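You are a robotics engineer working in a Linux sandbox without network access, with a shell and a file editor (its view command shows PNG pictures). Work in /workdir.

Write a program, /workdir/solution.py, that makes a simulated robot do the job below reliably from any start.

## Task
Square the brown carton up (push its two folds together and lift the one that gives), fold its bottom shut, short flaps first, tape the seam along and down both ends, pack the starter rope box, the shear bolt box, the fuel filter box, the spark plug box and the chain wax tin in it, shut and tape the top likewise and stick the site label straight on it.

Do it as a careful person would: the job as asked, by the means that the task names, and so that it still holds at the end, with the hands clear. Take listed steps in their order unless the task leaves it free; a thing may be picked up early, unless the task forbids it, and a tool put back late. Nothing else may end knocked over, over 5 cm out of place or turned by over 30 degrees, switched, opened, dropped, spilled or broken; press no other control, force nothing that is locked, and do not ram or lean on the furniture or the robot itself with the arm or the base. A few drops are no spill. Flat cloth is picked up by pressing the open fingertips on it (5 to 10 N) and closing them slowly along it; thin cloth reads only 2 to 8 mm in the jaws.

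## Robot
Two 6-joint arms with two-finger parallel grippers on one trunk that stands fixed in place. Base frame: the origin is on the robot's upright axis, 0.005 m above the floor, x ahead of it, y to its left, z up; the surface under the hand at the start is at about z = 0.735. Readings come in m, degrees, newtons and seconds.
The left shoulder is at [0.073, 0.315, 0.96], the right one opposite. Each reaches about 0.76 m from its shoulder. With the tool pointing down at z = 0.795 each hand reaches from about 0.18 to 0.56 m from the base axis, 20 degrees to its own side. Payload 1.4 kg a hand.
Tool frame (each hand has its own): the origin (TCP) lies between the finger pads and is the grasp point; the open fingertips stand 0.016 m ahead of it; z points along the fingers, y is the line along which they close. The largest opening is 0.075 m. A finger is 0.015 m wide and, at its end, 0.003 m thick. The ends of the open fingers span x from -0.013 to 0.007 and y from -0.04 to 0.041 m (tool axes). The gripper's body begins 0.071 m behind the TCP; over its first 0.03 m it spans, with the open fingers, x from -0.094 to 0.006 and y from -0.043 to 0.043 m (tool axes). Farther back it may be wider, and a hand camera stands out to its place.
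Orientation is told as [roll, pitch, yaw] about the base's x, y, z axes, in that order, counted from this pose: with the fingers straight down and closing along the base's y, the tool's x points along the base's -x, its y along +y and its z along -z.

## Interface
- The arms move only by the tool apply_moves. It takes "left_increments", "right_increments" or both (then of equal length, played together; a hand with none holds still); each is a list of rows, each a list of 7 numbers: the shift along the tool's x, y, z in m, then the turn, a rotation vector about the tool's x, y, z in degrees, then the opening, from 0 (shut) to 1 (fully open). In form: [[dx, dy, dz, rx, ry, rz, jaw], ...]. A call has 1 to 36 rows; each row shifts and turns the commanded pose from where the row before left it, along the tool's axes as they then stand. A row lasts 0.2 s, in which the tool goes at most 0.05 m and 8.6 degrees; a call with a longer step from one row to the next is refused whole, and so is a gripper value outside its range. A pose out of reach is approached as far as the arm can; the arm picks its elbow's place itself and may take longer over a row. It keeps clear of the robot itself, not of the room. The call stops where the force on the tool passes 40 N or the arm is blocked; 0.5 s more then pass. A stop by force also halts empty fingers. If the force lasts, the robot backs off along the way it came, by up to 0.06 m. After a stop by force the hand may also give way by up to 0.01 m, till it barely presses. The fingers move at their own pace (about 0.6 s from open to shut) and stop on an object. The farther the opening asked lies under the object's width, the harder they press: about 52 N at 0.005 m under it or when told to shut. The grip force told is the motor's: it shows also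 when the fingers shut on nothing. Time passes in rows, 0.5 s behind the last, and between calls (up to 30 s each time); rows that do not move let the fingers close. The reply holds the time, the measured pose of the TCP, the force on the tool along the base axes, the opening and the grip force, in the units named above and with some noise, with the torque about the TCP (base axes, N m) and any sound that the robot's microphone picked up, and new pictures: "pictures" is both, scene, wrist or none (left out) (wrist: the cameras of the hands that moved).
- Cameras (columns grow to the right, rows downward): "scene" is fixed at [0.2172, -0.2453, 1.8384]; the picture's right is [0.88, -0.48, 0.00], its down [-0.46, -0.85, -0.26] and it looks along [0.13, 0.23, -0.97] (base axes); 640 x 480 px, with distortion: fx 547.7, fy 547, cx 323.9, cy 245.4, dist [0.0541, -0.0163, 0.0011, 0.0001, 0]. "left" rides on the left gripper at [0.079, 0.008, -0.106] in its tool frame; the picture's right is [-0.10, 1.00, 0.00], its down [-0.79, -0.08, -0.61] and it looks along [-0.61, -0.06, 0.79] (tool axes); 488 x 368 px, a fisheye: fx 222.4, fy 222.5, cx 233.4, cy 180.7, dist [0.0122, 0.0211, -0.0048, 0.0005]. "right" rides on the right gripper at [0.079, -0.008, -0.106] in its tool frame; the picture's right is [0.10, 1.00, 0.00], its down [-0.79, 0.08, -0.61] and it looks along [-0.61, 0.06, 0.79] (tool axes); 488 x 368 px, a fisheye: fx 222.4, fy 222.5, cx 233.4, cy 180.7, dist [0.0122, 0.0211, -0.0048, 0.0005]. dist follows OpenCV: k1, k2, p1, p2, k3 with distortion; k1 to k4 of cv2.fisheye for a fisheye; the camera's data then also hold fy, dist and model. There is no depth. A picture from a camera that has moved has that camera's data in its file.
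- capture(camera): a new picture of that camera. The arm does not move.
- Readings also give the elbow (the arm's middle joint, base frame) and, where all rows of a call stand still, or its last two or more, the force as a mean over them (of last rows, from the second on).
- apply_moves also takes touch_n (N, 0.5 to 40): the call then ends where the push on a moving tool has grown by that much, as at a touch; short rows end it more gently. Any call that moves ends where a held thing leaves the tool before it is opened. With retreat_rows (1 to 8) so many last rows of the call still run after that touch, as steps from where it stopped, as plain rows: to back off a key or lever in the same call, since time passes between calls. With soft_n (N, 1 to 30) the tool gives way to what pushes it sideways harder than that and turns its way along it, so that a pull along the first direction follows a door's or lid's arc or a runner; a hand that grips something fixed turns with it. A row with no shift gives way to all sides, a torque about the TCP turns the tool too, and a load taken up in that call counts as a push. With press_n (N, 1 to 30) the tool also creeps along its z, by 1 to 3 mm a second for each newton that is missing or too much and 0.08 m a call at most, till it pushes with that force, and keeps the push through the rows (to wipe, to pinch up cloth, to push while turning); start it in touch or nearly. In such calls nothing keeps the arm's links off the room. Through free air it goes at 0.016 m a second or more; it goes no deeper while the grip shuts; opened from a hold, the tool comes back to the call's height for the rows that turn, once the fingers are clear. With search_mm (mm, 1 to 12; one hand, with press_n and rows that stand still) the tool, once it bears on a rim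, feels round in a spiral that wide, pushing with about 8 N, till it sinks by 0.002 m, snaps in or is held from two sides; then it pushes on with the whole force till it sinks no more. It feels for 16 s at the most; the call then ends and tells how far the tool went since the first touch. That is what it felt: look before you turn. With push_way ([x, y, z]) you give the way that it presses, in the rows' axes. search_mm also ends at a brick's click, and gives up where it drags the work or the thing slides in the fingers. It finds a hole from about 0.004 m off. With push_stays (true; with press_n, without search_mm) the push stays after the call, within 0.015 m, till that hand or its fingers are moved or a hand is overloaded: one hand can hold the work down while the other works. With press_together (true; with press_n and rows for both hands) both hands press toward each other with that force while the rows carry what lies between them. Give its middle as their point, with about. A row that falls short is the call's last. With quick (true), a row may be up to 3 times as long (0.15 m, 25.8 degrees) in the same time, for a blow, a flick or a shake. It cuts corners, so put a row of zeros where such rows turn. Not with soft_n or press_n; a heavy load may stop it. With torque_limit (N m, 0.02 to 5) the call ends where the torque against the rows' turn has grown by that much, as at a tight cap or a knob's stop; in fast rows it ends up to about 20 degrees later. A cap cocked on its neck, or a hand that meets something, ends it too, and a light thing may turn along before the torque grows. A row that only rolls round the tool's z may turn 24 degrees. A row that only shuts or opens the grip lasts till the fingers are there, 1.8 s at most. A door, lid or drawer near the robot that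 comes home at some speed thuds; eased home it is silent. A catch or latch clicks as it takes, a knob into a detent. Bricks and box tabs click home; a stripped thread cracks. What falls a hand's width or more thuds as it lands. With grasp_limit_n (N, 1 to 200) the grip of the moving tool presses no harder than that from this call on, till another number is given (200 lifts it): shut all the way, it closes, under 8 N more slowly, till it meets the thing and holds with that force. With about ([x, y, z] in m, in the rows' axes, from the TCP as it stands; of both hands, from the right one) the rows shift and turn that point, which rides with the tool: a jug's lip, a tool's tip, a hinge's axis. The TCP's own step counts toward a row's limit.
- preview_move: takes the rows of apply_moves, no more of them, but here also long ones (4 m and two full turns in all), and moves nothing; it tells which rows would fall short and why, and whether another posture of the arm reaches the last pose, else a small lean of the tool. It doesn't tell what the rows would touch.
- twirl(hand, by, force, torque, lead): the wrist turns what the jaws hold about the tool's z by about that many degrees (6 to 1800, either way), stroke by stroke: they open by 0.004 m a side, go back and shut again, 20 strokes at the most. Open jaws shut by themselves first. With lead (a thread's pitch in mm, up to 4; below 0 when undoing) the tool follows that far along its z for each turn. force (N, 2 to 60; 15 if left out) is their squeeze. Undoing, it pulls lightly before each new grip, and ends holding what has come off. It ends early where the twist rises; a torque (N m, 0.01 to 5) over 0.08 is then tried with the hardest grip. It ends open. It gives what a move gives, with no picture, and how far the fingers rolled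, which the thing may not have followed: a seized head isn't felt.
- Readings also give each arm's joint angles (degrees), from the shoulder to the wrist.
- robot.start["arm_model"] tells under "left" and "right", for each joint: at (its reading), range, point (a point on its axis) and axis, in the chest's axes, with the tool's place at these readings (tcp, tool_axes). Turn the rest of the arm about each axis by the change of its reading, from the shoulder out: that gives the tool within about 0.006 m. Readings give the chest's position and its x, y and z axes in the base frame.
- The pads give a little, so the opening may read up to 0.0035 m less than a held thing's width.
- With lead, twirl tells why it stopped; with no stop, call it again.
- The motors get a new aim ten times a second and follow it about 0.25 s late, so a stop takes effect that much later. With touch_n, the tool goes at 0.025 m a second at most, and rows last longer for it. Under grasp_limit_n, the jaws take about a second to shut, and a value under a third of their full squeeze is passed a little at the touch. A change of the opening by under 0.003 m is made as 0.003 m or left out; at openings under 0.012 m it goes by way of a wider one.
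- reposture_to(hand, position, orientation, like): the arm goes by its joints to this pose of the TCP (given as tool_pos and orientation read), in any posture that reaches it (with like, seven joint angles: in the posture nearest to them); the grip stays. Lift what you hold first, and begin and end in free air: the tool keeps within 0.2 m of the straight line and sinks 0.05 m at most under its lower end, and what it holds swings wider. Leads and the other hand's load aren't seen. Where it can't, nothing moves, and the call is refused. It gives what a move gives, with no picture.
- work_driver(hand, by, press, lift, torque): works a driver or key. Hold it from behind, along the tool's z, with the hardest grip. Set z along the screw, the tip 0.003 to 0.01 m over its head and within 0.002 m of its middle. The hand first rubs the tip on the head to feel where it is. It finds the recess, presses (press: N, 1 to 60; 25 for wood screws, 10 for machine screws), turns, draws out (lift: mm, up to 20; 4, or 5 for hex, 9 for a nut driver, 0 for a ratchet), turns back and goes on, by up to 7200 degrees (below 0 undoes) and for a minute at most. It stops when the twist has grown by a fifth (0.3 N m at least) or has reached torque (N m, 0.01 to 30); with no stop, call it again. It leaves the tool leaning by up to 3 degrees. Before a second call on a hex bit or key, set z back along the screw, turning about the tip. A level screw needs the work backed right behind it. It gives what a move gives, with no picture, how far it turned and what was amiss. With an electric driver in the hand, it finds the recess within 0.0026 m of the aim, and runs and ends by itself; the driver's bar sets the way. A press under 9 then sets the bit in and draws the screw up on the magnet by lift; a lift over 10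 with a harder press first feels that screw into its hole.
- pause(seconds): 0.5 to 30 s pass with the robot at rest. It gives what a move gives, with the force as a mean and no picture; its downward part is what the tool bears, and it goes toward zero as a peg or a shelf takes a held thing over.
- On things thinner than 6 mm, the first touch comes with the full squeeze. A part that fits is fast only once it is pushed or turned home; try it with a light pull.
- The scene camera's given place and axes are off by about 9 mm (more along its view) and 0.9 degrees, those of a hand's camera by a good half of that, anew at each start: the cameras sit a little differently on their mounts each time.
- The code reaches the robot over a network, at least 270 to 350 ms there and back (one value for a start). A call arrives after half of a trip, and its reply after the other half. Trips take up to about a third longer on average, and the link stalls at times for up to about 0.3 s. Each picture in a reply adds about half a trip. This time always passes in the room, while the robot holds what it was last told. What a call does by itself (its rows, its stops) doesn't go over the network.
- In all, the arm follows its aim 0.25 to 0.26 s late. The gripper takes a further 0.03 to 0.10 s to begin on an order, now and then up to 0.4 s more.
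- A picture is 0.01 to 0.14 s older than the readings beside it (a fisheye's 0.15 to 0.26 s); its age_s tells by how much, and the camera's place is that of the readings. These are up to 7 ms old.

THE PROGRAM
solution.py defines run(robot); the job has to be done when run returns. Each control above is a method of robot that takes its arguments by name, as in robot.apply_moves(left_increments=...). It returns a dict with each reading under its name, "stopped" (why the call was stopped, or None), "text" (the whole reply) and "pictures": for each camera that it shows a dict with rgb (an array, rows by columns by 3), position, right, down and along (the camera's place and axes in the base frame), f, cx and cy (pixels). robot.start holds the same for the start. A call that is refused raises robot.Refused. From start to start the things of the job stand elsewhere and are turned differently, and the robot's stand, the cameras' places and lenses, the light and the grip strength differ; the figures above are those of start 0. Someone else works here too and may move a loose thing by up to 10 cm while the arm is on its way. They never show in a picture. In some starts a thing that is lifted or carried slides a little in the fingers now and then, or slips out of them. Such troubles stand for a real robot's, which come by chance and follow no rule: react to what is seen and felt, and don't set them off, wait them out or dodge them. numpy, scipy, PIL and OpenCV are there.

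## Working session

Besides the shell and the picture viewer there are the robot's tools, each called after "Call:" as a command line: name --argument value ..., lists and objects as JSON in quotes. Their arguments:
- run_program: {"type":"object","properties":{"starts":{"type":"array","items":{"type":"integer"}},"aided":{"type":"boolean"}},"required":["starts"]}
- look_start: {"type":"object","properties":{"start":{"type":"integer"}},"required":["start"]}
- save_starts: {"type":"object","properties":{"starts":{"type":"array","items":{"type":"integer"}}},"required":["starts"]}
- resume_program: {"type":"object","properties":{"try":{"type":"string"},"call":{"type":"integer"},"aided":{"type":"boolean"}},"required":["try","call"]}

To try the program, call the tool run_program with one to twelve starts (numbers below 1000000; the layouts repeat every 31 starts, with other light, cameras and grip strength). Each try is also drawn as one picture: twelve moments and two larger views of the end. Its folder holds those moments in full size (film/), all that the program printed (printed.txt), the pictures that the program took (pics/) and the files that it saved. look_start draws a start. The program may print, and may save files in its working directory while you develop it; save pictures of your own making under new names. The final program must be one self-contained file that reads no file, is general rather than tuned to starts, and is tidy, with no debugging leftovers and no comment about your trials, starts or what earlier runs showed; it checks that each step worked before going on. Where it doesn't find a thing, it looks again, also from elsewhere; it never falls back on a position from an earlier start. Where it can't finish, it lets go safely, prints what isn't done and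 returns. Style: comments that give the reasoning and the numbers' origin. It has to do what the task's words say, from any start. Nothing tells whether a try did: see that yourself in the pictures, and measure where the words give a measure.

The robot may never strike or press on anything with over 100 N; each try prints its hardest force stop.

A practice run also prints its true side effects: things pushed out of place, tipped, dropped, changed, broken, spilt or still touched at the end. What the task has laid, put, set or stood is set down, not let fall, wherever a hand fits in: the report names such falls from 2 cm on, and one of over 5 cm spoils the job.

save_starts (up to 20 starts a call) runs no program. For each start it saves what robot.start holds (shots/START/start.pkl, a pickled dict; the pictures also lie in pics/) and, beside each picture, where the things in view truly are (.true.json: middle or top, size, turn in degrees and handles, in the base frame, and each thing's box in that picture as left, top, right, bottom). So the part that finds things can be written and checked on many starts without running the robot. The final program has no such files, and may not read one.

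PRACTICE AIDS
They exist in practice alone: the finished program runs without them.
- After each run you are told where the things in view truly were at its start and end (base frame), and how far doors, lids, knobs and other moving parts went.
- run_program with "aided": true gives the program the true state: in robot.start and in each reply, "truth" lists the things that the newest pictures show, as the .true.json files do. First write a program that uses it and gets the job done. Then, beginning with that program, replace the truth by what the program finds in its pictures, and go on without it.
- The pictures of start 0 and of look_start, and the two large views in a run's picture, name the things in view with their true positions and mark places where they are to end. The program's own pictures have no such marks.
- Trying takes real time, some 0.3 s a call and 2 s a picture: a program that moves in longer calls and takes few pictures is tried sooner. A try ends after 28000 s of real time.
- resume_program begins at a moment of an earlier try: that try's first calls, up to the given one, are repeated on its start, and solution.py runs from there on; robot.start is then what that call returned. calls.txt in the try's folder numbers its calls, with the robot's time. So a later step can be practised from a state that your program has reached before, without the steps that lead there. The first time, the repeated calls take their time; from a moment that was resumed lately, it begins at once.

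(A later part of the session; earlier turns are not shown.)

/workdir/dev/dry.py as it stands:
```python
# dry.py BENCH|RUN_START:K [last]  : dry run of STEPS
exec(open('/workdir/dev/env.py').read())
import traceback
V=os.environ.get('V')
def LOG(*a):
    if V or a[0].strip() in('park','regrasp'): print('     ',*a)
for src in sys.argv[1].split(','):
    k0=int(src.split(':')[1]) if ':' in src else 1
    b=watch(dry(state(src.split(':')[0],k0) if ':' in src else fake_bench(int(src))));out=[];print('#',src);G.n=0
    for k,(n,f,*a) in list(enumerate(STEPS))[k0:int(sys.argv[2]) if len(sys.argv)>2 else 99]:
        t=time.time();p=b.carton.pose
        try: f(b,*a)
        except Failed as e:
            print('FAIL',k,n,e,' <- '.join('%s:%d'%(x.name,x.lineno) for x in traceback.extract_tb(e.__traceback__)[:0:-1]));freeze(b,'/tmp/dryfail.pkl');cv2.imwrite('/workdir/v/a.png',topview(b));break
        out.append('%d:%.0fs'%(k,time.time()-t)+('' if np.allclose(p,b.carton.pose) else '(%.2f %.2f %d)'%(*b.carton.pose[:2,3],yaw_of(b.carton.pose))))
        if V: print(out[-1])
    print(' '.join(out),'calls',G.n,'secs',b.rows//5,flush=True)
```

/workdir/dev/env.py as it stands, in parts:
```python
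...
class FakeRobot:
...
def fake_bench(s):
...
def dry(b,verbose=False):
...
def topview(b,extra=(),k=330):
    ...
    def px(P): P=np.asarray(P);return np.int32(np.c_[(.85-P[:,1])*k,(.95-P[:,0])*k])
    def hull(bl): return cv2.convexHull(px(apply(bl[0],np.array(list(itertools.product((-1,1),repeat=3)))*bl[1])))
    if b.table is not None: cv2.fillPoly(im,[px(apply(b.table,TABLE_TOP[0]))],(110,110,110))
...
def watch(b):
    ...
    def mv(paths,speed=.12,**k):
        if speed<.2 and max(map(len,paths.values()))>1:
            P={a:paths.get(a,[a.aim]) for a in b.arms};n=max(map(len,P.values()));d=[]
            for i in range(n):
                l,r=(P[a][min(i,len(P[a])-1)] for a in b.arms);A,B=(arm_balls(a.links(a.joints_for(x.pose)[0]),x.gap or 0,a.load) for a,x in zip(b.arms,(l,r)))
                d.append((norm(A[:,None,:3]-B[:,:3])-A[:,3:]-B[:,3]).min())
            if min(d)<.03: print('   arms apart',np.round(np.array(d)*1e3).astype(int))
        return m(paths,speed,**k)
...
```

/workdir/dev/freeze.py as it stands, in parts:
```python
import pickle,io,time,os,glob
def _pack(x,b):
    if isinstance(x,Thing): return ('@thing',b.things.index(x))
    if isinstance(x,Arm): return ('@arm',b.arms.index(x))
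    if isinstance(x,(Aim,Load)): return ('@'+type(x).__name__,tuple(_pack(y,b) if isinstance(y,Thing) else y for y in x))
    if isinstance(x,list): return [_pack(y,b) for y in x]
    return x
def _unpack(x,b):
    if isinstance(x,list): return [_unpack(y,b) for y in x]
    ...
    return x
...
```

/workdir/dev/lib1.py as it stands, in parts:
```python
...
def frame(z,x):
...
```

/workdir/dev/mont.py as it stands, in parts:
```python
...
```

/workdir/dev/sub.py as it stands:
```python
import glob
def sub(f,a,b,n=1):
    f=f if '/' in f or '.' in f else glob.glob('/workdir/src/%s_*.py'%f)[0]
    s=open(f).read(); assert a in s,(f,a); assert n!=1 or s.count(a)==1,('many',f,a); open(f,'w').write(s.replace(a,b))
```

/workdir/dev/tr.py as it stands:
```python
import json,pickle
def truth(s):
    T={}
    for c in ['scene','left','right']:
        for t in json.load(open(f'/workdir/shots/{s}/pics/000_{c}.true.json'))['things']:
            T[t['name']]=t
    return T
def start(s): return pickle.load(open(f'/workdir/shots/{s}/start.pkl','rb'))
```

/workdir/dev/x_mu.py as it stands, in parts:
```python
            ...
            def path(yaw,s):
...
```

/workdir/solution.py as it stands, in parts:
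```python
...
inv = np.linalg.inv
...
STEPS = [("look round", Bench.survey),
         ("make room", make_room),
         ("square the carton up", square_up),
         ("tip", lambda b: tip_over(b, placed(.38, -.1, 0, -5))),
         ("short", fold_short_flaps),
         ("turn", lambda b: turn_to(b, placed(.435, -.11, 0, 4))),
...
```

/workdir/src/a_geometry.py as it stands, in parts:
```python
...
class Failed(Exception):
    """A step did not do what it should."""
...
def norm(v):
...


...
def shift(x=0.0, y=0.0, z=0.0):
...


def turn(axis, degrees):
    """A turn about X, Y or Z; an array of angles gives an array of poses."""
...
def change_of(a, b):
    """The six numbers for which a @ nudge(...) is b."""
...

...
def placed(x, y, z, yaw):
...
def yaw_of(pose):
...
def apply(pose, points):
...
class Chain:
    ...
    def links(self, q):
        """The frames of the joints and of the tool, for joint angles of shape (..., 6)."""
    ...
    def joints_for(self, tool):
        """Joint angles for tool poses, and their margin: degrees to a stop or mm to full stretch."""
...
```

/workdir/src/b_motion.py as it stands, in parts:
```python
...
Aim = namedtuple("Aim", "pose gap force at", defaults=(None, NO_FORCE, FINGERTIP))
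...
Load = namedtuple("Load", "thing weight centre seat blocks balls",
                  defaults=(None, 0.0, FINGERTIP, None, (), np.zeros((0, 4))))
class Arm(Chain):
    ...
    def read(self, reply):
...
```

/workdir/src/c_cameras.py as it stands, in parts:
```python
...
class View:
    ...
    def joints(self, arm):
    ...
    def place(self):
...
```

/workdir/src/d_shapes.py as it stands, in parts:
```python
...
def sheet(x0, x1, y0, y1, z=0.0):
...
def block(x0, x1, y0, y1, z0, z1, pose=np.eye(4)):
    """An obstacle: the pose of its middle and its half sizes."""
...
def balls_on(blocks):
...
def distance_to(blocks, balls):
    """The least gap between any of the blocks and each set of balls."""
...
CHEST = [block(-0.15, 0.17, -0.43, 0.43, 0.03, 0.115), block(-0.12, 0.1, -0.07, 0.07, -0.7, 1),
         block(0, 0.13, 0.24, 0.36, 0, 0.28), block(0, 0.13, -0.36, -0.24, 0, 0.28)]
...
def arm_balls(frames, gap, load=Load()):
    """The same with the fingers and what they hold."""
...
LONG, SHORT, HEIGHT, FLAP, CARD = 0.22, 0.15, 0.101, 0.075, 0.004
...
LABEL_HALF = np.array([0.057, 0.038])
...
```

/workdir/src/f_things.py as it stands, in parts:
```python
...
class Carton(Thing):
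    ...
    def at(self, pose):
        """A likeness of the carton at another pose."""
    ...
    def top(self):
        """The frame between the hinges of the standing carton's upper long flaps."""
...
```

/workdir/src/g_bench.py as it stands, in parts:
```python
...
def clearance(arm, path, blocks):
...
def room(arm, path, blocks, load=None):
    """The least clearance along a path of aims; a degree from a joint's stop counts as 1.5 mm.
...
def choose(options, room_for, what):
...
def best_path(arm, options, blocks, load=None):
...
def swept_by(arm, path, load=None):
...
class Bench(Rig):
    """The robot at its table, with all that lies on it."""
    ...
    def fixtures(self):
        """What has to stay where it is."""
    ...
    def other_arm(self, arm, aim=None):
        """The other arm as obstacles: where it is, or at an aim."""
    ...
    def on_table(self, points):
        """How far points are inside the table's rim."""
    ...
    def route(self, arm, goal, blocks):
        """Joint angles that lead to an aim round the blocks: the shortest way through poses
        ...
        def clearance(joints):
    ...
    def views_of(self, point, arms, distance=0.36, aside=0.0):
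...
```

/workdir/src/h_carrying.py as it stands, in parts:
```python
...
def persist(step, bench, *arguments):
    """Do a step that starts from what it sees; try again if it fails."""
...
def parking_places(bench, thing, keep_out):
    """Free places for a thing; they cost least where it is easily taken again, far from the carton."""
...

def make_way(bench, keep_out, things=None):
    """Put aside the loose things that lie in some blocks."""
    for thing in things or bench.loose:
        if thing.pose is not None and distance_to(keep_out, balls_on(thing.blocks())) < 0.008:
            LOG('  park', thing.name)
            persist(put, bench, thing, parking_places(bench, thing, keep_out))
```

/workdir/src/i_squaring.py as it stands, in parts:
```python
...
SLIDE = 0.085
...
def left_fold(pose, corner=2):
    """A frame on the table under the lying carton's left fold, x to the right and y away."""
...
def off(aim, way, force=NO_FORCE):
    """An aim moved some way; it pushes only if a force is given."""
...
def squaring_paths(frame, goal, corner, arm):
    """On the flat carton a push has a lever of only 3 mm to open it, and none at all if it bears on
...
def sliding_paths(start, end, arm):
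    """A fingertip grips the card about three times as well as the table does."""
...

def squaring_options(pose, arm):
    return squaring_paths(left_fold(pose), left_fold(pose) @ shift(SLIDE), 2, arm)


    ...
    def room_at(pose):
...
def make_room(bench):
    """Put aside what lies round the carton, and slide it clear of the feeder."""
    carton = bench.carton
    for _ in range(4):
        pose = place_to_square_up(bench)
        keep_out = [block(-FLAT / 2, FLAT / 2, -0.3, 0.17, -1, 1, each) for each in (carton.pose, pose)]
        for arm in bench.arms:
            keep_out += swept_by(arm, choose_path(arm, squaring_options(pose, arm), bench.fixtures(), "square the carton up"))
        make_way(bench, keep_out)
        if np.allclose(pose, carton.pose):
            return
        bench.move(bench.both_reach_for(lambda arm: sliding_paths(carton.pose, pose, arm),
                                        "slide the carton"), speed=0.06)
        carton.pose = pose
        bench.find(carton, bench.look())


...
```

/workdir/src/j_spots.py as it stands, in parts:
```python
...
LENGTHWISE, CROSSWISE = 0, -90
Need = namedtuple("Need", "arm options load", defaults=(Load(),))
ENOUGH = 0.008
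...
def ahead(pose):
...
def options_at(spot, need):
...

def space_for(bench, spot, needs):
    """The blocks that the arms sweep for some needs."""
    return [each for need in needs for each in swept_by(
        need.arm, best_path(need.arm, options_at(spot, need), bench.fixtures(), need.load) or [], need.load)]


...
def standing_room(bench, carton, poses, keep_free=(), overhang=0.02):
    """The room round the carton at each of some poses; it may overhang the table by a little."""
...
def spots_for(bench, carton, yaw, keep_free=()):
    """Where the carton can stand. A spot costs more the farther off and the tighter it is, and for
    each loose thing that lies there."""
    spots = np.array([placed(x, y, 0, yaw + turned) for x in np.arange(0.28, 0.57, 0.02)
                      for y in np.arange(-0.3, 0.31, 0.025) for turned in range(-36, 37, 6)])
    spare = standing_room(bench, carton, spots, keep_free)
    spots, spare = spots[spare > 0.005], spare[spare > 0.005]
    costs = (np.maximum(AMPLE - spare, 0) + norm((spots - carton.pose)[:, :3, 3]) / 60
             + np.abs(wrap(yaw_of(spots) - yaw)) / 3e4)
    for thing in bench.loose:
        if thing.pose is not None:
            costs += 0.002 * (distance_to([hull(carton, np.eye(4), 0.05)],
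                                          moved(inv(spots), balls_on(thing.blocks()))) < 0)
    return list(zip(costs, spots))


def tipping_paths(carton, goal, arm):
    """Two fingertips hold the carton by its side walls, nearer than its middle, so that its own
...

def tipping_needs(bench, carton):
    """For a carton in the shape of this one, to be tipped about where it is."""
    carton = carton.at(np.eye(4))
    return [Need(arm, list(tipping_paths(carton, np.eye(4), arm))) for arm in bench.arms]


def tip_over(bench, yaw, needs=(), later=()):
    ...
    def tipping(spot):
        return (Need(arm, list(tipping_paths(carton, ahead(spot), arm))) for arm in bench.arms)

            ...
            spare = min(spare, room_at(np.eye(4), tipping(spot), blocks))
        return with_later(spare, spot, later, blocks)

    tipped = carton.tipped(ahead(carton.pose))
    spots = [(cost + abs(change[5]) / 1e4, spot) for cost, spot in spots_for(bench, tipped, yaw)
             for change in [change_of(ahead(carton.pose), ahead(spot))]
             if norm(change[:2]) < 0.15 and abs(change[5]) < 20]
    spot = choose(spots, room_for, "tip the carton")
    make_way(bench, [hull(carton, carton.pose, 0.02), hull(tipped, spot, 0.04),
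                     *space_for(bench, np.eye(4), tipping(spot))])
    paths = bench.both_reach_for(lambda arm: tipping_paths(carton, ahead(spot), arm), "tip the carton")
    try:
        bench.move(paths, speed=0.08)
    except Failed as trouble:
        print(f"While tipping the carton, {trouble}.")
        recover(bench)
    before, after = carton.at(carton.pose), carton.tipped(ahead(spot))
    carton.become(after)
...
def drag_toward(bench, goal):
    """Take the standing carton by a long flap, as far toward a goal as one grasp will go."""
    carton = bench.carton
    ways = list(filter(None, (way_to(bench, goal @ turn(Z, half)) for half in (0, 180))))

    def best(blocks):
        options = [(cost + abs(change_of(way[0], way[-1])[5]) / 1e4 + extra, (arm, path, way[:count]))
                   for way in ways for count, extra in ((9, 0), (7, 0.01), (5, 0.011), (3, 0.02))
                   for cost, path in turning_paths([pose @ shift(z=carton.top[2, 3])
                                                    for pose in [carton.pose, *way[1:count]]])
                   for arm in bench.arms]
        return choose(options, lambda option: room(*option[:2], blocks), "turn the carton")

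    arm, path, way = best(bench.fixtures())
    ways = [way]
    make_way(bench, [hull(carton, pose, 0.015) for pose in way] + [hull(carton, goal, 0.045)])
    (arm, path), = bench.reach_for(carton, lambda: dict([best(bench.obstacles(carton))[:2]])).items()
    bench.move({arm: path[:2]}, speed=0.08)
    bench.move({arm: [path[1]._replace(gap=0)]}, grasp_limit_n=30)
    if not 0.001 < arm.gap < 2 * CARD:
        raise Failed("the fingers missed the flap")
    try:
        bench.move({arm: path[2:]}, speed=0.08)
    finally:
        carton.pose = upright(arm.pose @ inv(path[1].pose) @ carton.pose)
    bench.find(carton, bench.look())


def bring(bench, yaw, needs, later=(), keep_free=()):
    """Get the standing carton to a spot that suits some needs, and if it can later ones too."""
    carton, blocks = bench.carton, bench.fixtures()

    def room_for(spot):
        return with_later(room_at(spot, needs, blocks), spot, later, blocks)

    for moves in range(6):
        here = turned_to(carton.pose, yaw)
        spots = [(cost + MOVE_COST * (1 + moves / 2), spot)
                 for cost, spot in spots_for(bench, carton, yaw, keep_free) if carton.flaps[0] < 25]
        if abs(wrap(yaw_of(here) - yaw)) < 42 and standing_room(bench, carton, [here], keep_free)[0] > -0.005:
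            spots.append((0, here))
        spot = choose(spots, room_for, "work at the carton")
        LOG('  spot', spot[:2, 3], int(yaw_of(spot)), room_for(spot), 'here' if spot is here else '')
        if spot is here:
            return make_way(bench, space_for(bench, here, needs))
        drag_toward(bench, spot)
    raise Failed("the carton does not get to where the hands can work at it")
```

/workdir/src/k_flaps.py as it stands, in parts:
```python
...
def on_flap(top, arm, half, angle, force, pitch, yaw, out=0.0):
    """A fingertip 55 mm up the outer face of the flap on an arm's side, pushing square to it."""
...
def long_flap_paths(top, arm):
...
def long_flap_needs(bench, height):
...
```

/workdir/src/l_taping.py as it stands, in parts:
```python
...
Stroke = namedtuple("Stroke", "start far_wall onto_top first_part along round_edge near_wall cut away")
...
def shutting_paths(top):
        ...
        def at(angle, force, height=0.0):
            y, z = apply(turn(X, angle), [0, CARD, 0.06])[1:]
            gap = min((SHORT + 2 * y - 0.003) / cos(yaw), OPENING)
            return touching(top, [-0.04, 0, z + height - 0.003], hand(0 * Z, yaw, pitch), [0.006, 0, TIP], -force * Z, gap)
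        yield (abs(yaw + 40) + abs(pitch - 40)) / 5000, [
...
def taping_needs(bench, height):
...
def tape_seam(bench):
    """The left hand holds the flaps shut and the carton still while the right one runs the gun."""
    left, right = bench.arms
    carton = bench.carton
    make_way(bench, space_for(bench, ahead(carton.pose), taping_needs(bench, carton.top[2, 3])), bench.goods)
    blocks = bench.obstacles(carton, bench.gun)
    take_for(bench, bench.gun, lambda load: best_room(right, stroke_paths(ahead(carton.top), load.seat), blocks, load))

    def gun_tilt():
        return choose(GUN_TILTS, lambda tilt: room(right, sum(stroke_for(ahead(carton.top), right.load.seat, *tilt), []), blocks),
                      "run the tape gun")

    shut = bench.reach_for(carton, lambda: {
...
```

```bash
cd /workdir && cat > /tmp/e.py <<'E'
import sys;sys.path.insert(0,'/workdir/dev')
from sub import sub
sub('n','''    def at(angle, gap=0.0, x=0.0, z=0.0):
        return Aim(place @ shift(LABEL_HALF[0] + x, 0, z)''','''    def at(angle, gap=0.0, x=0.0, y=0.0, z=0.0):
        return Aim(place @ shift(LABEL_HALF[0] + x, y, z)''')
sub('n','''*[at(5, 0.012, 0, 0.004)] * 3, at(5, 0.012, -0.03, 0.006), at(5, 0.012, -0.03, 0.04)]''','''*[at(5, 0.012, z=0.004)] * 3, at(5, 0.012, -0.032, 0, 0.006), at(5, 0.012, -0.032, 0.1, 0.03)]''')
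sub('n','''    bench.views_of(place[:3, 3], [left], 0.3, 25)
''','')
E
python3 /tmp/e.py; sed -i 's/if min(d)<.03: print/if min(d)<.005: print/' dev/env.py; (timeout 550 python3 dev/dry.py 20,2,6 > /tmp/o1 2>&1 &  timeout 550 python3 dev/dry.py 14,24,29 >/tmp/o2 2>&1; wait); cat /tmp/o1 /tmp/o2
```

```text
# 20
        park fuel filter box
        park tape gun
1:9s(0.38 -0.11 -91) 2:2s(0.38 -0.07 -90) 3:1s 4:3s(0.42 -0.10 -173) 5:1s 6:1s 7:3s(0.42 -0.10 -174) 8:3s(0.34 -0.03 -90) 9:2s 10:2s 11:3s 12:6s 13:1s 14:3s(0.40 -0.03 -155) 15:1s 16:0s 17:1s 18:0s calls 171 secs 652
# 2
        park fuel filter box
        park tape gun
        park tape gun
1:8s(0.48 0.12 -79) 2:2s(0.46 0.10 -84) 3:2s(0.44 0.08 -83) 4:5s(0.50 -0.13 174) 5:1s 6:1s 7:3s(0.50 -0.12 174) 8:6s(0.42 0.00 102) 9:2s 10:2s 11:4s(0.42 0.07 95) 12:5s(0.44 -0.10 95) 13:1s 14:3s(0.46 -0.00 12) 15:1s 16:1s 17:1s 18:0s calls 190 secs 693
# 6
        park fuel filter box
        park spark plug box
        park tape gun
FAIL 2 stand it on end there is no room to tip the carton needed:40 <- choose:45 <- tip_over:120 <- stand_up:7
1:8s(0.33 -0.22 -89) calls 32 secs 83
# 14
        park fuel filter box
        park spark plug box
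        park tape gun
FAIL 4 fold the bottom's long flaps there is no room to work at the carton needed:40 <- choose:45 <- bring:200 <- fold_long_flaps:24
1:8s(0.48 0.14 -67) 2:16s(0.40 0.13 -78) 3:1s calls 40 secs 128
# 24
        park fuel filter box
        park spark plug box
        park tape gun
FAIL 4 fold the bottom's long flaps there is no room to work at the carton needed:40 <- choose:45 <- bring:200 <- fold_long_flaps:24
1:9s(0.52 -0.01 -79) 2:5s(0.48 0.00 -90) 3:1s calls 42 secs 126
# 29
        park fuel filter box
        park spark plug box
1:2s(0.37 -0.18 -88) 2:17s(0.42 -0.10 -96) 3:1s 4:2s(0.42 -0.10 -173) 5:1s 6:1s 7:3s(0.42 -0.10 -174) 8:4s(0.32 -0.03 -90) 9:2s 10:2s 11:3s(0.30 0.00 -95) 12:7s 13:1s 14:3s(0.42 -0.05 -161) 15:1s 16:0s 17:1s 18:0s calls 167 secs 627
```

```bash
cd /workdir && cat > /tmp/e.py <<'E'
import sys;sys.path.insert(0,'/workdir/dev')
from sub import sub
s=open('/workdir/src/h_carrying.py').read()
s=s[:s.index('\n\ndef make_way')]
open('/workdir/src/h_carrying.py','w').write(s)
s=open('/workdir/src/j_spots.py').read()
i=s.index('def space_for');j=s.index('def hull')
s=s[:i]+'''def make_way(bench, keep_out, spot=np.eye(4), needs=(), things=None):
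    """Put aside the loose things that lie in some blocks or leave no room for some needs."""
    staying = bench.fixtures()
    swept = [each for need in needs for each in swept_by(
        need.arm, best_path(need.arm, options_at(spot, need), staying, need.load) or [], need.load)]
    least = min(room_at(spot, needs, staying), ENOUGH)
    for thing in things or bench.loose:
        if thing.pose is None:
            continue
        if (distance_to(keep_out, balls_on(thing.blocks())) < ENOUGH
                or room_at(spot, needs, staying + thing.blocks()) < least):
            LOG('  park', thing.name)
            persist(put, bench, thing, parking_places(bench, thing, keep_out + swept))
        staying += thing.blocks()


'''+s[j:]
open('/workdir/src/j_spots.py','w').write(s)
sub('j','''hull(tipped, spot, 0.04),
                     *space_for(bench, np.eye(4), tipping(spot))])''','''hull(tipped, spot, 0.025)], needs=tipping(spot))''')
sub('j','''[hull(carton, carton.pose, 0.02), ''','''[hull(carton, carton.pose, 0), ''')
sub('j','''        return (Need(arm, list(tipping_paths(carton, ahead(spot), arm))) for arm in bench.arms)''','''        return [Need(arm, list(tipping_paths(carton, ahead(spot), arm))) for arm in bench.arms]''')
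sub('j','make_way(bench, space_for(bench, here, needs))','make_way(bench, [], here, needs)')
sub('j','[hull(carton, pose, 0.015) for pose in way] + [hull(carton, goal, 0.045)]','[hull(carton, pose, 0.01) for pose in way[1:]] + [hull(carton, goal, 0.02)]')
sub('j','''def tipping_needs(bench, carton):
    """For a carton in the shape of this one, to be tipped about where it is."""
    carton = carton.at(np.eye(4))
    return [Need(arm, list(tipping_paths(carton, np.eye(4), arm))) for arm in bench.arms]''','''def tipping_needs(bench, carton, frame=np.eye(4)):
    """For a carton to be tipped about where it is, told in a frame."""
    return [Need(arm, options_at(inv(frame), Need(arm, tipping_paths(carton, ahead(carton.pose), arm))))
            for arm in bench.arms]''')
sub('j','''costs += 0.002 * (distance_to''','''costs += (0.004 if thing is bench.gun else 0.002) * (distance_to''')
sub('l','''space_for(bench, ahead(carton.pose), taping_needs(bench, carton.top[2, 3])), bench.goods)''','''[], ahead(carton.pose), taping_needs(bench, carton.top[2, 3]), bench.goods)''')
s=open('/workdir/src/i_squaring.py').read()
i=s.index('def squaring_options');j=s.index('        if np.allclose(pose, carton.pose):')
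s=s[:i]+'''def squaring_needs(bench):
    fold = left_fold(np.eye(4))
    return [Need(arm, squaring_paths(fold, fold @ shift(SLIDE), 2, arm)) for arm in bench.arms]


def place_to_square_up(bench):
    """Where the flat carton should lie for both hands to have room at its folds, and to tip it."""
    carton, blocks, across = bench.carton, bench.fixtures(), turn(Z, CROSSWISE)
    tube = carton.at(left_fold(across) @ shift(SLIDE + LONG / 2))
    tube.corner = 90
    needs = squaring_needs(bench) + tipping_needs(bench, tube, across)

    def room_for(pose):
        # The near flaps may hang over the table's edge, but not the walls.
        spare = standing_room(bench, carton, [pose], overhang=0.055)[0] + 0.005
        return min(spare, room_at(pose, needs, blocks) - 0.003) if spare > 0 else spare

    changes = itertools.product(np.arange(-5, 6) * 0.02, np.arange(-5, 3) * 0.025, (0, -8, 8))
    return choose([(np.hypot(x, y) / 50 + abs(yaw) / 8000 + 0.004 * bool(x or y or yaw),
                    carton.pose @ placed(x, y, 0, yaw)) for x, y, yaw in changes], room_for,
                  "square the carton up")


def make_room(bench):
    """Put aside what lies round the carton, and slide it to where it can be squared up."""
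    carton = bench.carton
    for _ in range(4):
        pose = place_to_square_up(bench)
        LOG('  slide', change_of(carton.pose, pose)[[0, 1, 5]])
        make_way(bench, [hull(carton, pose, -0.003)], pose, squaring_needs(bench))
'''+s[j:]
open('/workdir/src/i_squaring.py','w').write(s)
sub('/workdir/dev/dry.py',"('park','regrasp')","('park','regrasp','slide')")
E
python3 /tmp/e.py
cat > /tmp/t.py <<'E'
exec(open('/workdir/dev/env.py').read())
ims=[]
for s in (14,24):
    b=dry(fake_bench(s))
    for n,f,*a in STEPS[1:4]: f(b,*a)
    h=b.carton.top[2,3];shut=b.carton.at(np.eye(4));shut.flaps[:4]=90
    needs=taping_needs(b,h)+long_flap_needs(b,h)+tipping_needs(b,shut);S=spots_for(b,b.carton,0);print(s,len(S),b.table[:2,3],yaw_of(b.table))
    R=[]
    for c,p in S:
        r=room_at(p,needs[:1],CHEST)
        if r>0: R.append((p[0,3],p[1,3],yaw_of(p),r,*[room_at(p,[n],b.fixtures()) for n in needs]))
    R=np.array(R);print(len(R));print(R[np.argsort(-(R[:,4:]>0).sum(1))][:8])
    ims.append(topview(b))
cv2.imwrite('/workdir/v/a.png',np.hstack(ims))
E
python3 /tmp/t.py
```

```text
14 1623 [0.656 0.199] 13.669321202750973
0Traceback (most recent call last):
  File "/tmp/t.py", line 12, in <module>
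    R=np.array(R);print(len(R));print(R[np.argsort(-(R[:,4:]>0).sum(1))][:8])
                                                     ~^^^^^^
IndexError: too many indices for array: array is 1-dimensional, but 2 were indexed
```

View /workdir/v/a.png

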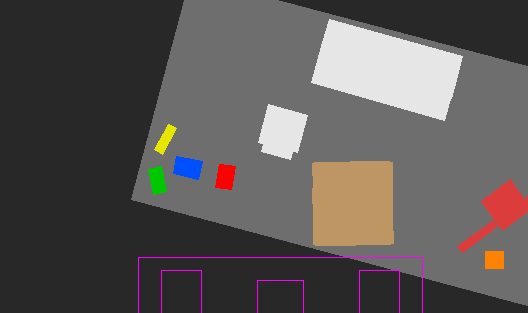

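```bash
cd /workdir && cat > /tmp/t.py <<'E'
exec(open('/workdir/dev/env.py').read())
print([ (s,round([t for t in truth(s).values() if 'box' in t['name']][0]['foot_top_z'][0],3)) for s in range(31)])
for s in (14,24):
    b=dry(fake_bench(s));print(s,'shoulder',b.right.shoulder[:3,3])
    N=taping_needs(b,.176)[0]
    for y in np.arange(-.3,.11,.05):
        row=[]
        for yaw in (-24,-12,0,12,24,36):
            xs=[x for x in np.arange(.3,.6,.01) if room_at(placed(x,y,0,yaw),[N],CHEST)>0.002]
            need=min(x for x in np.arange(.2,.7,.005) if b.on_table(apply(placed(x,y,0,yaw),sheet(-.114,.114,-.079,.079)[0])).min()>0)
            row.append('%s/%d'%('%d-%d'%(xs[0]*100+.5,xs[-1]*100+.5) if xs else '-----',need*100+.5))
        print('%5.2f'%y,*row)
    P=options_at(placed(.48,-.1,0,12),N)
    for c,p in P[::2]: print(np.round(b.right.joints_for(np.array([a.pose for a in p]))[1]).astype(int))
E
python3 /tmp/t.py
```

```text
[(0, 0.735), (1, 0.735), (2, 0.736), (3, 0.741), (4, 0.742), (5, 0.734), (6, 0.746), (7, 0.731), (8, 0.732), (9, 0.749), (10, 0.747), (11, 0.747), (12, 0.735), (13, 0.742), (14, 0.746), (15, 0.735), (16, 0.747), (17, 0.744), (18, 0.736), (19, 0.747), (20, 0.736), (21, 0.735), (22, 0.744), (23, 0.73), (24, 0.749), (25, 0.741), (26, 0.747), (27, 0.734), (28, 0.733), (29, 0.748), (30, 0.748)]
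14 shoulder [ 0.057 -0.295  0.21 ]
-0.30 44-49/56 -----/56 -----/55 -----/54 -----/55 -----/56
-0.25 48-51/55 -----/55 -----/54 -----/53 -----/54 -----/55
-0.20 -----/54 42-49/54 -----/53 -----/52 -----/53 -----/54
-0.15 -----/53 -----/53 43-44/52 -----/50 -----/52 -----/52
-0.10 -----/52 -----/51 43-46/51 -----/49 -----/50 -----/51
-0.05 -----/50 -----/50 -----/49 35-41/48 -----/49 -----/50
-0.00 -----/49 -----/49 -----/48 -----/47 34-35/48 -----/49
 0.05 -----/48 -----/48 -----/47 -----/46 -----/47 -----/48
 0.10 -----/47 -----/47 -----/46 -----/44 -----/45 -----/46
[-46 -44 -37 -39 -39 -39 -43 -32 -51 -58 -36 -29 -29 -29  -4  22  22  22  21  21  21  21  21  21  26  22  21  19  -5]
[-34 -16  -8 -10 -10 -10 -15  -3 -28 -58 -36 -29 -29 -29  -4  22  22  22  21  21  21  21  21  21  26  22  21  19  -5]
[-23  12  14  14  14  14  14  14  -6 -58 -36 -29 -29 -29  -4  22  22  22  21  21  21  21  21  21  26  22  21  19  -5]
24 shoulder [ 0.061 -0.3    0.211]
-0.30 44-50/56 -----/56 -----/55 -----/53 -----/55 -----/56
-0.25 -----/55 -----/55 -----/54 -----/53 -----/54 -----/55
-0.20 -----/54 42-49/54 -----/53 -----/52 -----/53 -----/54
-0.15 -----/53 -----/53 42-45/52 -----/51 -----/52 -----/53
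-0.10 -----/52 -----/52 43-47/51 -----/50 -----/51 -----/52
-0.05 -----/51 -----/51 -----/50 35-42/49 -----/50 -----/51
-0.00 -----/50 -----/50 -----/49 -----/48 34-36/49 -----/50
 0.05 -----/49 -----/49 -----/48 -----/47 -----/48 -----/49
 0.10 -----/48 -----/48 -----/47 -----/46 -----/47 -----/48
[-41 -39 -32 -34 -34 -34 -38 -27 -46 -53 -31 -24 -24 -24   0  22  22  22  21  21  21  21  21  21  26  23  23  20  -4]
[-30 -11  -3  -5  -5  -5 -10   2 -23 -53 -31 -24 -24 -24   0  22  22  22  21  21  21  21  21  21  26  23  23  20  -4]
[-19  13  13  13  13  13  13  13  -1 -53 -31 -24 -24 -24   0  22  22  22  21  21  21  21  21  21  26  23  23  20  -4]
```

```bash
cd /workdir && cat > /tmp/e.py <<'E'
import sys;sys.path.insert(0,'/workdir/dev')
from sub import sub
sub('l','''    return Stroke(
        [at(wall + 0.01, 0.07, 24, -skew),''','''    over = 22 + (far - 12) * 1.5
    return Stroke(
        [at(wall + 0.012, 0.045, over + 5, -skew),''')
sub('l','''at(wall, 0.006, far + 6, -skew / 2), at(wall, level + 0.012, 22)],
        [at(0.099, level + 0.012, 22), at(0.098, level, 22), *[at(0.098, level, 22, 0, (0, -5))] * 2],
        [at(0.055, level, 22, 0, (0, -10))],''','''at(wall, 0.006, far + 8, -skew / 2), at(wall, level + 0.012, over + 6)],
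        [at(0.099, level + 0.012, over + 2), at(0.098, level, over + 2),
         *[at(0.098, level, over + 2, 0, (0, -5))] * 2],
        [at(0.055, level, over - 2, 0, (0, -10))],''')
sub('l','at(-wall - 0.03, 0.06, 22)]','at(-wall - 0.025, 0.04, 32)]')
E
python3 /tmp/e.py; cat > /tmp/t.py <<'E'
exec(open('/workdir/dev/env.py').read())
def apart(b,l,r,ld):
    A,B=(arm_balls(a.links(a.joints_for(x.pose)[0]),x.gap or 0,L) for a,x,L in zip(b.arms,(l,r),(Load(),ld)))
    return int((norm(A[:,None,:3]-B[:,:3])-A[:,3:]-B[:,3]).min()*1e3)
for s,h in ((14,.176),(14,.107)):
    b=dry(fake_bench(s));print(s,'shoulder',b.right.shoulder[:3,3])
    NN=taping_needs(b,h);N=NN[0]
    for y in np.arange(-.3,.11,.05):
        row=[]
        for yaw in (-24,-12,0,12,24,36):
            xs=[x for x in np.arange(.3,.6,.01) if room_at(placed(x,y,0,yaw),[N],CHEST)>0.004]
            xl=[x for x in np.arange(.3,.6,.01) if room_at(placed(x,y,0,yaw),NN[1:],CHEST)>0.004]
            need=min(x for x in np.arange(.2,.7,.005) if b.on_table(apply(placed(x,y,0,yaw),sheet(-.114,.114,-.079,.079)[0])).min()>0)
            row.append('%s/%02d/%d'%('%d-%d'%(xs[0]*100+.5,xs[-1]*100+.5) if xs else '-----',xl[-1]*100+.5 if xl else 0,need*100+.5))
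        print('%5.2f'%y,*row)
    T=placed(.49,-.1,0,12);P=options_at(T,N)
    for c,p in P[::2]: print(np.round(b.right.joints_for(np.array([a.pose for a in p]))[1]).astype(int))
    for c,p in P[::2]: print([[apart(b,off(q[-1],dx*T[:3,0]),p[14],N.load) for _,q in options_at(T,NN[1])] for dx in (0,-.02,-.04)])
E
python3 /tmp/t.py
```

```text
14 shoulder [ 0.057 -0.295  0.21 ]
-0.30 43-54/00/56 -----/00/56 -----/00/55 -----/00/54 -----/00/55 -----/00/56
-0.25 -----/36/55 46-54/36/55 -----/00/54 -----/00/53 -----/00/54 -----/00/55
-0.20 -----/41/54 42-53/44/54 51-51/43/53 -----/40/52 -----/00/53 -----/00/54
-0.15 -----/45/53 -----/48/53 42-52/50/52 -----/48/50 -----/44/52 -----/00/52
-0.10 -----/47/52 -----/52/51 43-50/54/51 45-48/54/49 -----/52/50 -----/47/51
-0.05 -----/49/50 -----/54/50 -----/57/49 36-48/58/48 -----/57/49 -----/54/50
-0.00 -----/50/49 -----/55/49 -----/59/48 -----/59/47 35-43/59/48 -----/59/49
 0.05 -----/51/48 -----/56/48 -----/59/47 -----/59/46 42-42/59/47 33-36/59/48
 0.10 -----/51/47 -----/56/47 -----/59/46 -----/59/44 -----/59/45 -----/59/46
[-25 -53 -46 -49 -49 -49 -52 -41 -49 -34 -34 -27 -27 -27 -13  23  22  22  21  21  22  22  22  22  26  22  21  19   8]
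[ 12 -24 -17 -19 -19 -19 -24 -12 -26 -10 -10  -3  -3  -3   1  23  22  22  21  21  22  22  22  22  26  22  21  19   8]
[15  4 11  9  9  9  5 14 -3 15 13 18 18 18 15 23 22 22 21 21 22 22 22 22 26 22 21 19  8]
[[11, 5, 10, 9, 7, 14, 5, 9, 12], [18, 19, 23, 19, 14, 30, 21, 20, 17], [32, 31, 41, 36, 29, 49, 31, 35, 35]]
[[8, 8, 14, 8, 3, 18, 10, 9, 9], [21, 19, 26, 23, 15, 33, 21, 22, 21], [35, 33, 44, 39, 32, 51, 33, 36, 37]]
[[7, 2, 11, 7, 6, 11, 4, 6, 10], [14, 15, 16, 14, 10, 23, 18, 13, 12], [25, 26, 34, 28, 23, 41, 24, 27, 27]]
14 shoulder [ 0.057 -0.295  0.21 ]
-0.30 54-58/00/56 48-56/00/56 -----/00/55 -----/00/54 -----/00/55 -----/00/56
-0.25 -----/39/55 49-58/42/55 53-53/41/54 -----/00/53 -----/00/54 -----/00/55
-0.20 -----/44/54 52-57/47/54 46-54/49/53 -----/47/52 -----/42/53 -----/00/54
-0.15 -----/48/53 -----/51/53 47-56/54/52 50-51/54/50 -----/51/52 -----/46/52
-0.10 -----/50/52 -----/54/51 50-53/57/51 42-51/59/49 -----/57/50 -----/53/51
-0.05 -----/52/50 -----/57/50 -----/59/49 44-52/59/48 39-47/59/49 -----/59/50
-0.00 -----/53/49 -----/58/49 -----/59/48 47-48/59/47 38-46/59/48 -----/59/49
 0.05 -----/54/48 -----/59/48 -----/59/47 -----/59/46 42-45/59/47 35-40/59/48
 0.10 -----/54/47 -----/59/47 -----/59/46 -----/59/44 -----/59/45 -----/59/46
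[ 12 -22 -21 -23 -23 -23 -24 -10 -18  -1   1   7   7   7  11  22  22  22  21  21  22  22  22  22  26  29  29  29  23]
[19  7  9  7  7  7  5 19  6 24 21 24 24 24 22 22 22 22 21 21 22 22 22 22 26 29 29 29 23]
[15 14 14 14 14 14 14 14 26 28 29 29 29 29 29 22 22 22 21 21 22 22 22 22 26 29 29 29 23]
[[11, 16, 21, 13, 7, 27, 14, 16, 14], [29, 23, 36, 32, 21, 43, 27, 29, 30], [45, 40, 54, 49, 40, 61, 42, 42, 47]]
[[8, 8, 14, 8, 8, 18, 10, 9, 9], [21, 19, 26, 23, 15, 33, 21, 22, 21], [35, 33, 44, 39, 32, 51, 33, 36, 37]]
[[7, 2, 11, 7, 3, 11, 4, 6, 10], [14, 15, 16, 14, 10, 23, 18, 13, 12], [25, 26, 34, 28, 23, 41, 24, 27, 27]]
```

```bash
cd /workdir && sed -i 's/touching(top, \[-0.04, 0, z + height/touching(top, [-0.052, 0, z + height/' src/l_taping.py; (timeout 550 python3 dev/dry.py 20,2,6 > /tmp/o1 2>&1 &  timeout 550 python3 dev/dry.py 14,24,29 >/tmp/o2 2>&1; wait); cat /tmp/o1 /tmp/o2
```

```text
# 20
        slide [-0.02  -0.025 -0.   ]
        park fuel filter box
        slide [ 0.  0. -0.]
1:6s(0.38 -0.09 -91) 2:1s(0.38 -0.07 -90) 3:1s 4:2s(0.40 -0.08 -167) 5:1s 6:1s 7:2s(0.40 -0.07 -168) 8:3s(0.34 -0.03 -90) 9:2s 10:2s 11:3s 12:6s 13:1s 14:3s(0.40 -0.03 -155) 15:1s 16:0s 17:1s 18:0s calls 164 secs 633
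# 2
        slide [-0.    -0.025 -0.   ]
        park fuel filter box
        slide [-0.  0. -0.]
        park tape gun
1:5s(0.48 0.12 -79) 2:2s(0.46 0.10 -84) 3:1s 4:5s(0.48 -0.10 -173) 5:1s 6:1s 7:2s(0.50 -0.10 180) 8:5s(0.44 0.03 96) 9:2s 10:2s 11:3s(0.42 0.07 95) 12:5s(0.44 -0.10 95) 13:1s 14:2s(0.48 -0.00 24) 15:1s 16:0s 17:1s 18:0s calls 178 secs 669
# 6
        slide [-0.1    0.025  0.   ]
        park fuel filter box
        park spark plug box
FAIL 1 square the carton up there is no room to slide the carton needed:40 <- choose_path:57 <- <lambda>:244 <- reach_for:230 <- both_reach_for:243 <- make_room:115 <- square_up:151
 calls 14 secs 36
# 14
        slide [-0.04 -0.05 -8.  ]
        park spark plug box
        slide [0. 0. 0.]
        park tape gun
   arms apart [217 137  97  76  55  35  16   5   4   5   8   3   3]
   arms apart [  6   4   4  62 130 197]
FAIL 8 pack the starter rope box the left arm finds no free way route:143 <- travel:159 <- approach:192 <- reach_for:231 <- pack:50 <- <lambda>:48
1:4s(0.42 0.16 -75) 2:2s(0.40 0.13 -78) 3:1s 4:5s(0.50 -0.10 -179) 5:1s 6:1s 7:3s(0.50 -0.05 180) calls 81 secs 285
# 24
        slide [-0.04 -0.1   0.  ]
        park fuel filter box
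        park spark plug box
        slide [0. 0. 0.]
        regrasp starter rope box
        regrasp chain wax tin
FAIL 12 pack the chain wax tin the right arm finds no free way route:143 <- travel:159 <- approach:192 <- reach_for:231 <- pack:50 <- <lambda>:48
1:5s(0.44 0.01 -79) 2:1s(0.44 0.03 -84) 3:1s 4:3s(0.50 -0.08 -173) 5:1s 6:1s 7:3s(0.50 -0.02 -174) 8:3s(0.44 0.05 102) 9:3s 10:2s 11:3s(0.42 0.10 101) calls 135 secs 459
# 29
        slide [-0.04  0.   -0.  ]
        park fuel filter box
        slide [ 0.  0. -0.]
        park spark plug box
1:6s(0.37 -0.14 -88) 2:9s(0.42 -0.10 -96) 3:1s 4:2s(0.42 -0.10 -173) 5:1s 6:1s 7:2s(0.42 -0.10 -174) 8:3s(0.32 -0.03 -90) 9:2s 10:2s 11:2s(0.30 0.00 -95) 12:6s 13:1s 14:3s(0.42 -0.05 -161) 15:1s 16:0s 17:1s 18:0s calls 172 secs 643
```

```bash
cd /workdir && cat >> dev/env.py <<'E'
def apart(b,l,r,ld=Load(),who=False):
    A,B=(arm_balls(a.links(a.joints_for(x.pose)[0]),x.gap or 0,L) for a,x,L in zip(b.arms,(l,r),(Load(),ld)));D=norm(A[:,None,:3]-B[:,:3])-A[:,3:]-B[:,3]
    i,j=np.unravel_index(D.argmin(),D.shape)
    return (int(D.min()*1e3),A[i,3],B[j,3]) if who else int(D.min()*1e3)
E
cat > /tmp/t.py <<'E'
exec(open('/workdir/dev/env.py').read())
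b=dry(fake_bench(14))
for T in (placed(.5,-.1,.176,0),placed(.42,-.05,.176,15)):
    L,R=(list(long_flap_paths(T,a)) for a in b.arms)
    print([[min(apart(b,x,y,who=True) for x,y in zip(l,r)) for _,r in R] for _,l in L],[[round(room(a,p,CHEST),3) for _,p in P] for a,P in zip(b.arms,(L,R))])
r0=Bench.route
def rt(s,arm,goal,blocks):
    try: return r0(s,arm,goal,blocks)
    except Failed:
        print('route',arm.name,arm.joints_for(np.array([arm.aim.pose,goal.pose])),arm.aim.pose[:3,3],goal.pose[:3,3])
        for nm,bl in [('chest',CHEST),('other',s.other_arm(arm))]+[(t.name,t.blocks()) for t in s.things]: print(nm,[round(clearance(arm,[a],bl),3) for a in (arm.aim,goal)],end='; ')
        raise
Bench.route=rt
for s in (14,24):
    b=dry(fake_bench(s))
    try:
        for n,f,*a in STEPS[1:]: f(b,*a)
    except Failed as e: print(e)
b=dry(fake_bench(6));p=place_to_square_up(b);print(b.carton.pose[:2,3],p[:2,3],b.label.pose[:2,3])
for a in b.arms: print([[round(room(a,[x],b.fixtures()),3) for x in P] for c,P in sliding_paths(b.carton.pose,p,a)])
E
python3 /tmp/t.py | sed 's/np.float64//g'
```

```text
[[(16, (0.001), (0.001)), (21, (0.001), (0.001)), (10, (0.001), (0.001))], [(24, (0.001), (0.001)), (23, (0.001), (0.001)), (17, (0.001), (0.001))], [(10, (0.001), (0.001)), (17, (0.001), (0.001)), (2, (0.001), (0.001))]] [[(0.003), -1.0, (0.029)], [-1.0, -1.0, (0.025)]]
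[[(16, (0.001), (0.001)), (21, (0.001), (0.001)), (10, (0.001), (0.001))], [(21, (0.001), (0.001)), (19, (0.001), (0.001)), (17, (0.001), (0.001))], [(10, (0.001), (0.001)), (17, (0.001), (0.001)), (2, (0.001), (0.001))]] [[(0.058), (0.045), (0.065)], [-1.0, -1.0, (0.018)]]
route left (array([[-27.802,  45.664,  76.973,  57.453,  89.557, -42.384],
       [ 33.561,  36.177,  55.374,  73.81 ,  74.877, -42.308]]), array([30.547, 14.19 ])) [0.407 0.529 0.077] [0.42  0.047 0.237]
chest [(0.157), (0.129)]; other [(0.516), (0.087)]; leaflet [(0.223), (0.344)]; carton [(0.266), (0.05)]; tape gun [(0.778), (0.412)]; label [(0.017), (0.348)]; starter rope box [(1.0), (1.0)]; shear bolt box [(0.076), (0.464)]; fuel filter box [(0.233), (0.283)]; spark plug box [(0.161), (0.55)]; chain wax tin [(0.78), (0.385)]; the left arm finds no free way
route right (array([[-17.997,  60.736,  48.636,  70.512,  90.034,   0.002],
       [ 21.014,  37.788,  51.763,  85.476,  69.271, -73.922]]), array([17.488,  2.524])) [ 0.498 -0.442  0.082] [ 0.46  -0.125  0.243]
chest [(0.158), (0.159)]; other [(0.569), (0.32)]; leaflet [(0.353), (0.359)]; carton [(0.138), (0.052)]; tape gun [(0.058), (0.192)]; label [(0.634), (0.372)]; starter rope box [(1.0), (1.0)]; shear bolt box [(1.0), (1.0)]; fuel filter box [(1.0), (1.0)]; spark plug box [(1.0), (1.0)]; chain wax tin [(1.0), (1.0)]; the right arm finds no free way
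[ 0.333 -0.203] [ 0.357 -0.102] [ 0.534 -0.001]
[[(0.038), (-0.02), (-0.02), (0.004), (0.004), (0.042)], [(0.029), (-0.02), (-0.02), (0.004), (0.004), (0.043)], [(0.023), (-0.035), (-0.035), (-0.011), (-0.011), (0.015)], [(0.013), (-0.034), (-0.034), (-0.01), (-0.01), (0.016)], [(0.007), (-0.045), (-0.045), (-0.021), (-0.021), (-0.012)], [(0.001), (-0.044), (-0.044), (-0.02), (-0.02), (-0.012)]]
[[(0.024), (-0.016), (-0.016), (0.007), (0.007), (0.044)], [(0.023), (-0.017), (-0.017), (0.007), (0.007), (0.044)], [(0.009), (-0.031), (-0.031), (-0.007), (-0.007), (0.017)], [(0.009), (-0.031), (-0.031), (-0.007), (-0.007), (0.017)], [(-0.001), (-0.041), (-0.041), (-0.017), (-0.017), (-0.01)], [(-0.001), (-0.041), (-0.041), (-0.018), (-0.018), (-0.01)]]
```

```bash
cd /workdir && cat > /tmp/e.py <<'E'
import sys;sys.path.insert(0,'/workdir/dev')
from sub import sub
sub('k','''            return on_flap(top, arm, SHORT / 2, angle, force, np.interp(angle, [45, 80], [40, 50]), yaw, out)''','''            pitch = np.interp(angle, [45, 80], [40, 50]) + max(75 - yaw, 0) / 3
            return on_flap(top, arm, SHORT / 2, angle, force, pitch, yaw, out)''')
sub('i','''    for pitch, out in itertools.product((20, 30, 40), (0.15, 0.11)):''','''    for pitch, out, far in itertools.product((20, 30, 40, 5), (0.15, 0.11), (-0.03, 0.03)):''')
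sub('i','[-out * arm.side, -0.03, 0.013','[-out * arm.side, far, 0.013')
sub('i','yield (pitch - 20) / 1e4','yield abs(pitch - 20) / 1e4')
sub('g','def route(self, arm, goal, blocks):','def route(self, arm, goal, blocks, berth=0.03):')
sub('g','''        blocks = blocks + [block(-2, 2, -2, 2, -1, 0)]
''','')
sub('g','''        near = arm.links(q[0] + (q[1] - q[0]) * self.dice.random((150, 1))
                         + self.dice.normal(0, 15, (150, 6)))[:, -1]
        near[:, 2, 3] += self.dice.uniform(0, 0.3, 150)
        nodes, margin = arm.joints_for(np.vstack([*(shift(z=z) @ ends for z in (0.05, 0.12, 0.2)), near]))
''','''        near = q[0] + (q[1] - q[0]) * self.dice.uniform(-0.1, 1.1, (300, 1)) + self.dice.normal(0, 12, (300, 6))
        near[:, 1:3] -= self.dice.uniform(0, 30, (300, 2))  # shoulder and elbow raise the hand
        nodes, margin = arm.joints_for(np.vstack([*(shift(z=z) @ ends for z in (0.04, 0.08, 0.14, 0.2)),
                                                  arm.links(near)[:, -1]]))
''')
sub('g','''            return distance_to(blocks, arm_balls(arm.links(joints), gap, arm.load))

        # A swing keeps 3 cm clear of things, except near its ends where they are closer.''','''            return distance_to([*blocks, block(-2, 2, -2, 2, -1, 0)], arm_balls(arm.links(joints), gap, arm.load))

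        # A swing gives things a wide berth, except near its ends where they are closer.''')
sub('g','spare - 0.003 + 0.0005 * norm(joints[:, None] - q), 0.03)','spare - 0.003 + berth / 60 * norm(joints[:, None] - q), berth)')
sub('g','''        raise Failed(f"the {arm.name} arm finds no free way")''','''        if berth > 0.01:
            return self.route(arm, goal, blocks, berth / 2)
        raise Failed(f"the {arm.name} arm finds no free way")''')
E
python3 /tmp/e.py; (timeout 550 python3 dev/dry.py 6,24 > /tmp/o1 2>&1 &  timeout 550 python3 dev/dry.py 14,29 >/tmp/o2 2>&1; wait); cat /tmp/o1 /tmp/o2
```

```text
# 6
        slide [-0.1    0.025  0.   ]
        park fuel filter box
        park spark plug box
        slide [0. 0. 0.]
1:9s(0.36 -0.12 -89) 2:2s(0.36 -0.07 -90) 3:2s(0.36 -0.07 -95) 4:3s(0.44 -0.20 174) 5:1s 6:1s 7:3s(0.44 -0.20 174) 8:5s(0.32 -0.03 -96) 9:3s 10:3s 11:2s 12:7s 13:1s 14:6s(0.46 -0.22 -179) 15:1s 16:1s 17:2s 18:0s calls 172 secs 641
# 24
        slide [-0.04 -0.1   0.  ]
        park fuel filter box
        park spark plug box
        slide [0. 0. 0.]
        regrasp starter rope box
        regrasp chain wax tin
FAIL 17 stick the label on the right hand cannot reach that far command_for:79 <- add_rows:164 <- move:135 <- mv:97 <- lift:80 <- stick_label:86
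1:6s(0.44 0.01 -79) 2:2s(0.44 0.03 -84) 3:1s 4:4s(0.50 -0.08 -173) 5:2s 6:1s 7:3s(0.50 -0.02 -174) 8:5s(0.44 0.05 102) 9:3s 10:2s 11:3s(0.42 0.10 101) 12:7s(0.46 -0.13 95) 13:1s(0.46 -0.05 95) 14:3s(0.50 -0.08 12) 15:1s 16:0s calls 193 secs 691
# 14
        slide [-0.04 -0.05 -8.  ]
        park spark plug box
        slide [0. 0. 0.]
        park tape gun
        regrasp fuel filter box
FAIL 10 pack the fuel filter box there is no room to take the fuel filter box needed:40 <- <lambda>:63 <- reach_for:231 <- take:62 <- take_for:152 <- pack:49 <- <lambda>:48
1:5s(0.42 0.16 -75) 2:2s(0.40 0.13 -78) 3:1s 4:5s(0.50 -0.10 -179) 5:1s 6:1s 7:3s(0.50 -0.05 180) 8:5s(0.42 0.05 102) 9:3s calls 98 secs 348
# 29
        slide [-0.04  0.   -0.  ]
        park fuel filter box
        slide [ 0.  0. -0.]
        park spark plug box
1:7s(0.37 -0.14 -88) 2:10s(0.42 -0.10 -96) 3:1s 4:2s(0.42 -0.10 -173) 5:2s 6:1s 7:3s(0.42 -0.10 -174) 8:4s(0.32 -0.03 -90) 9:2s 10:2s 11:3s(0.30 0.00 -95) 12:7s 13:1s 14:3s(0.42 -0.05 -161) 15:3s 16:1s 17:2s 18:0s calls 171 secs 633
```

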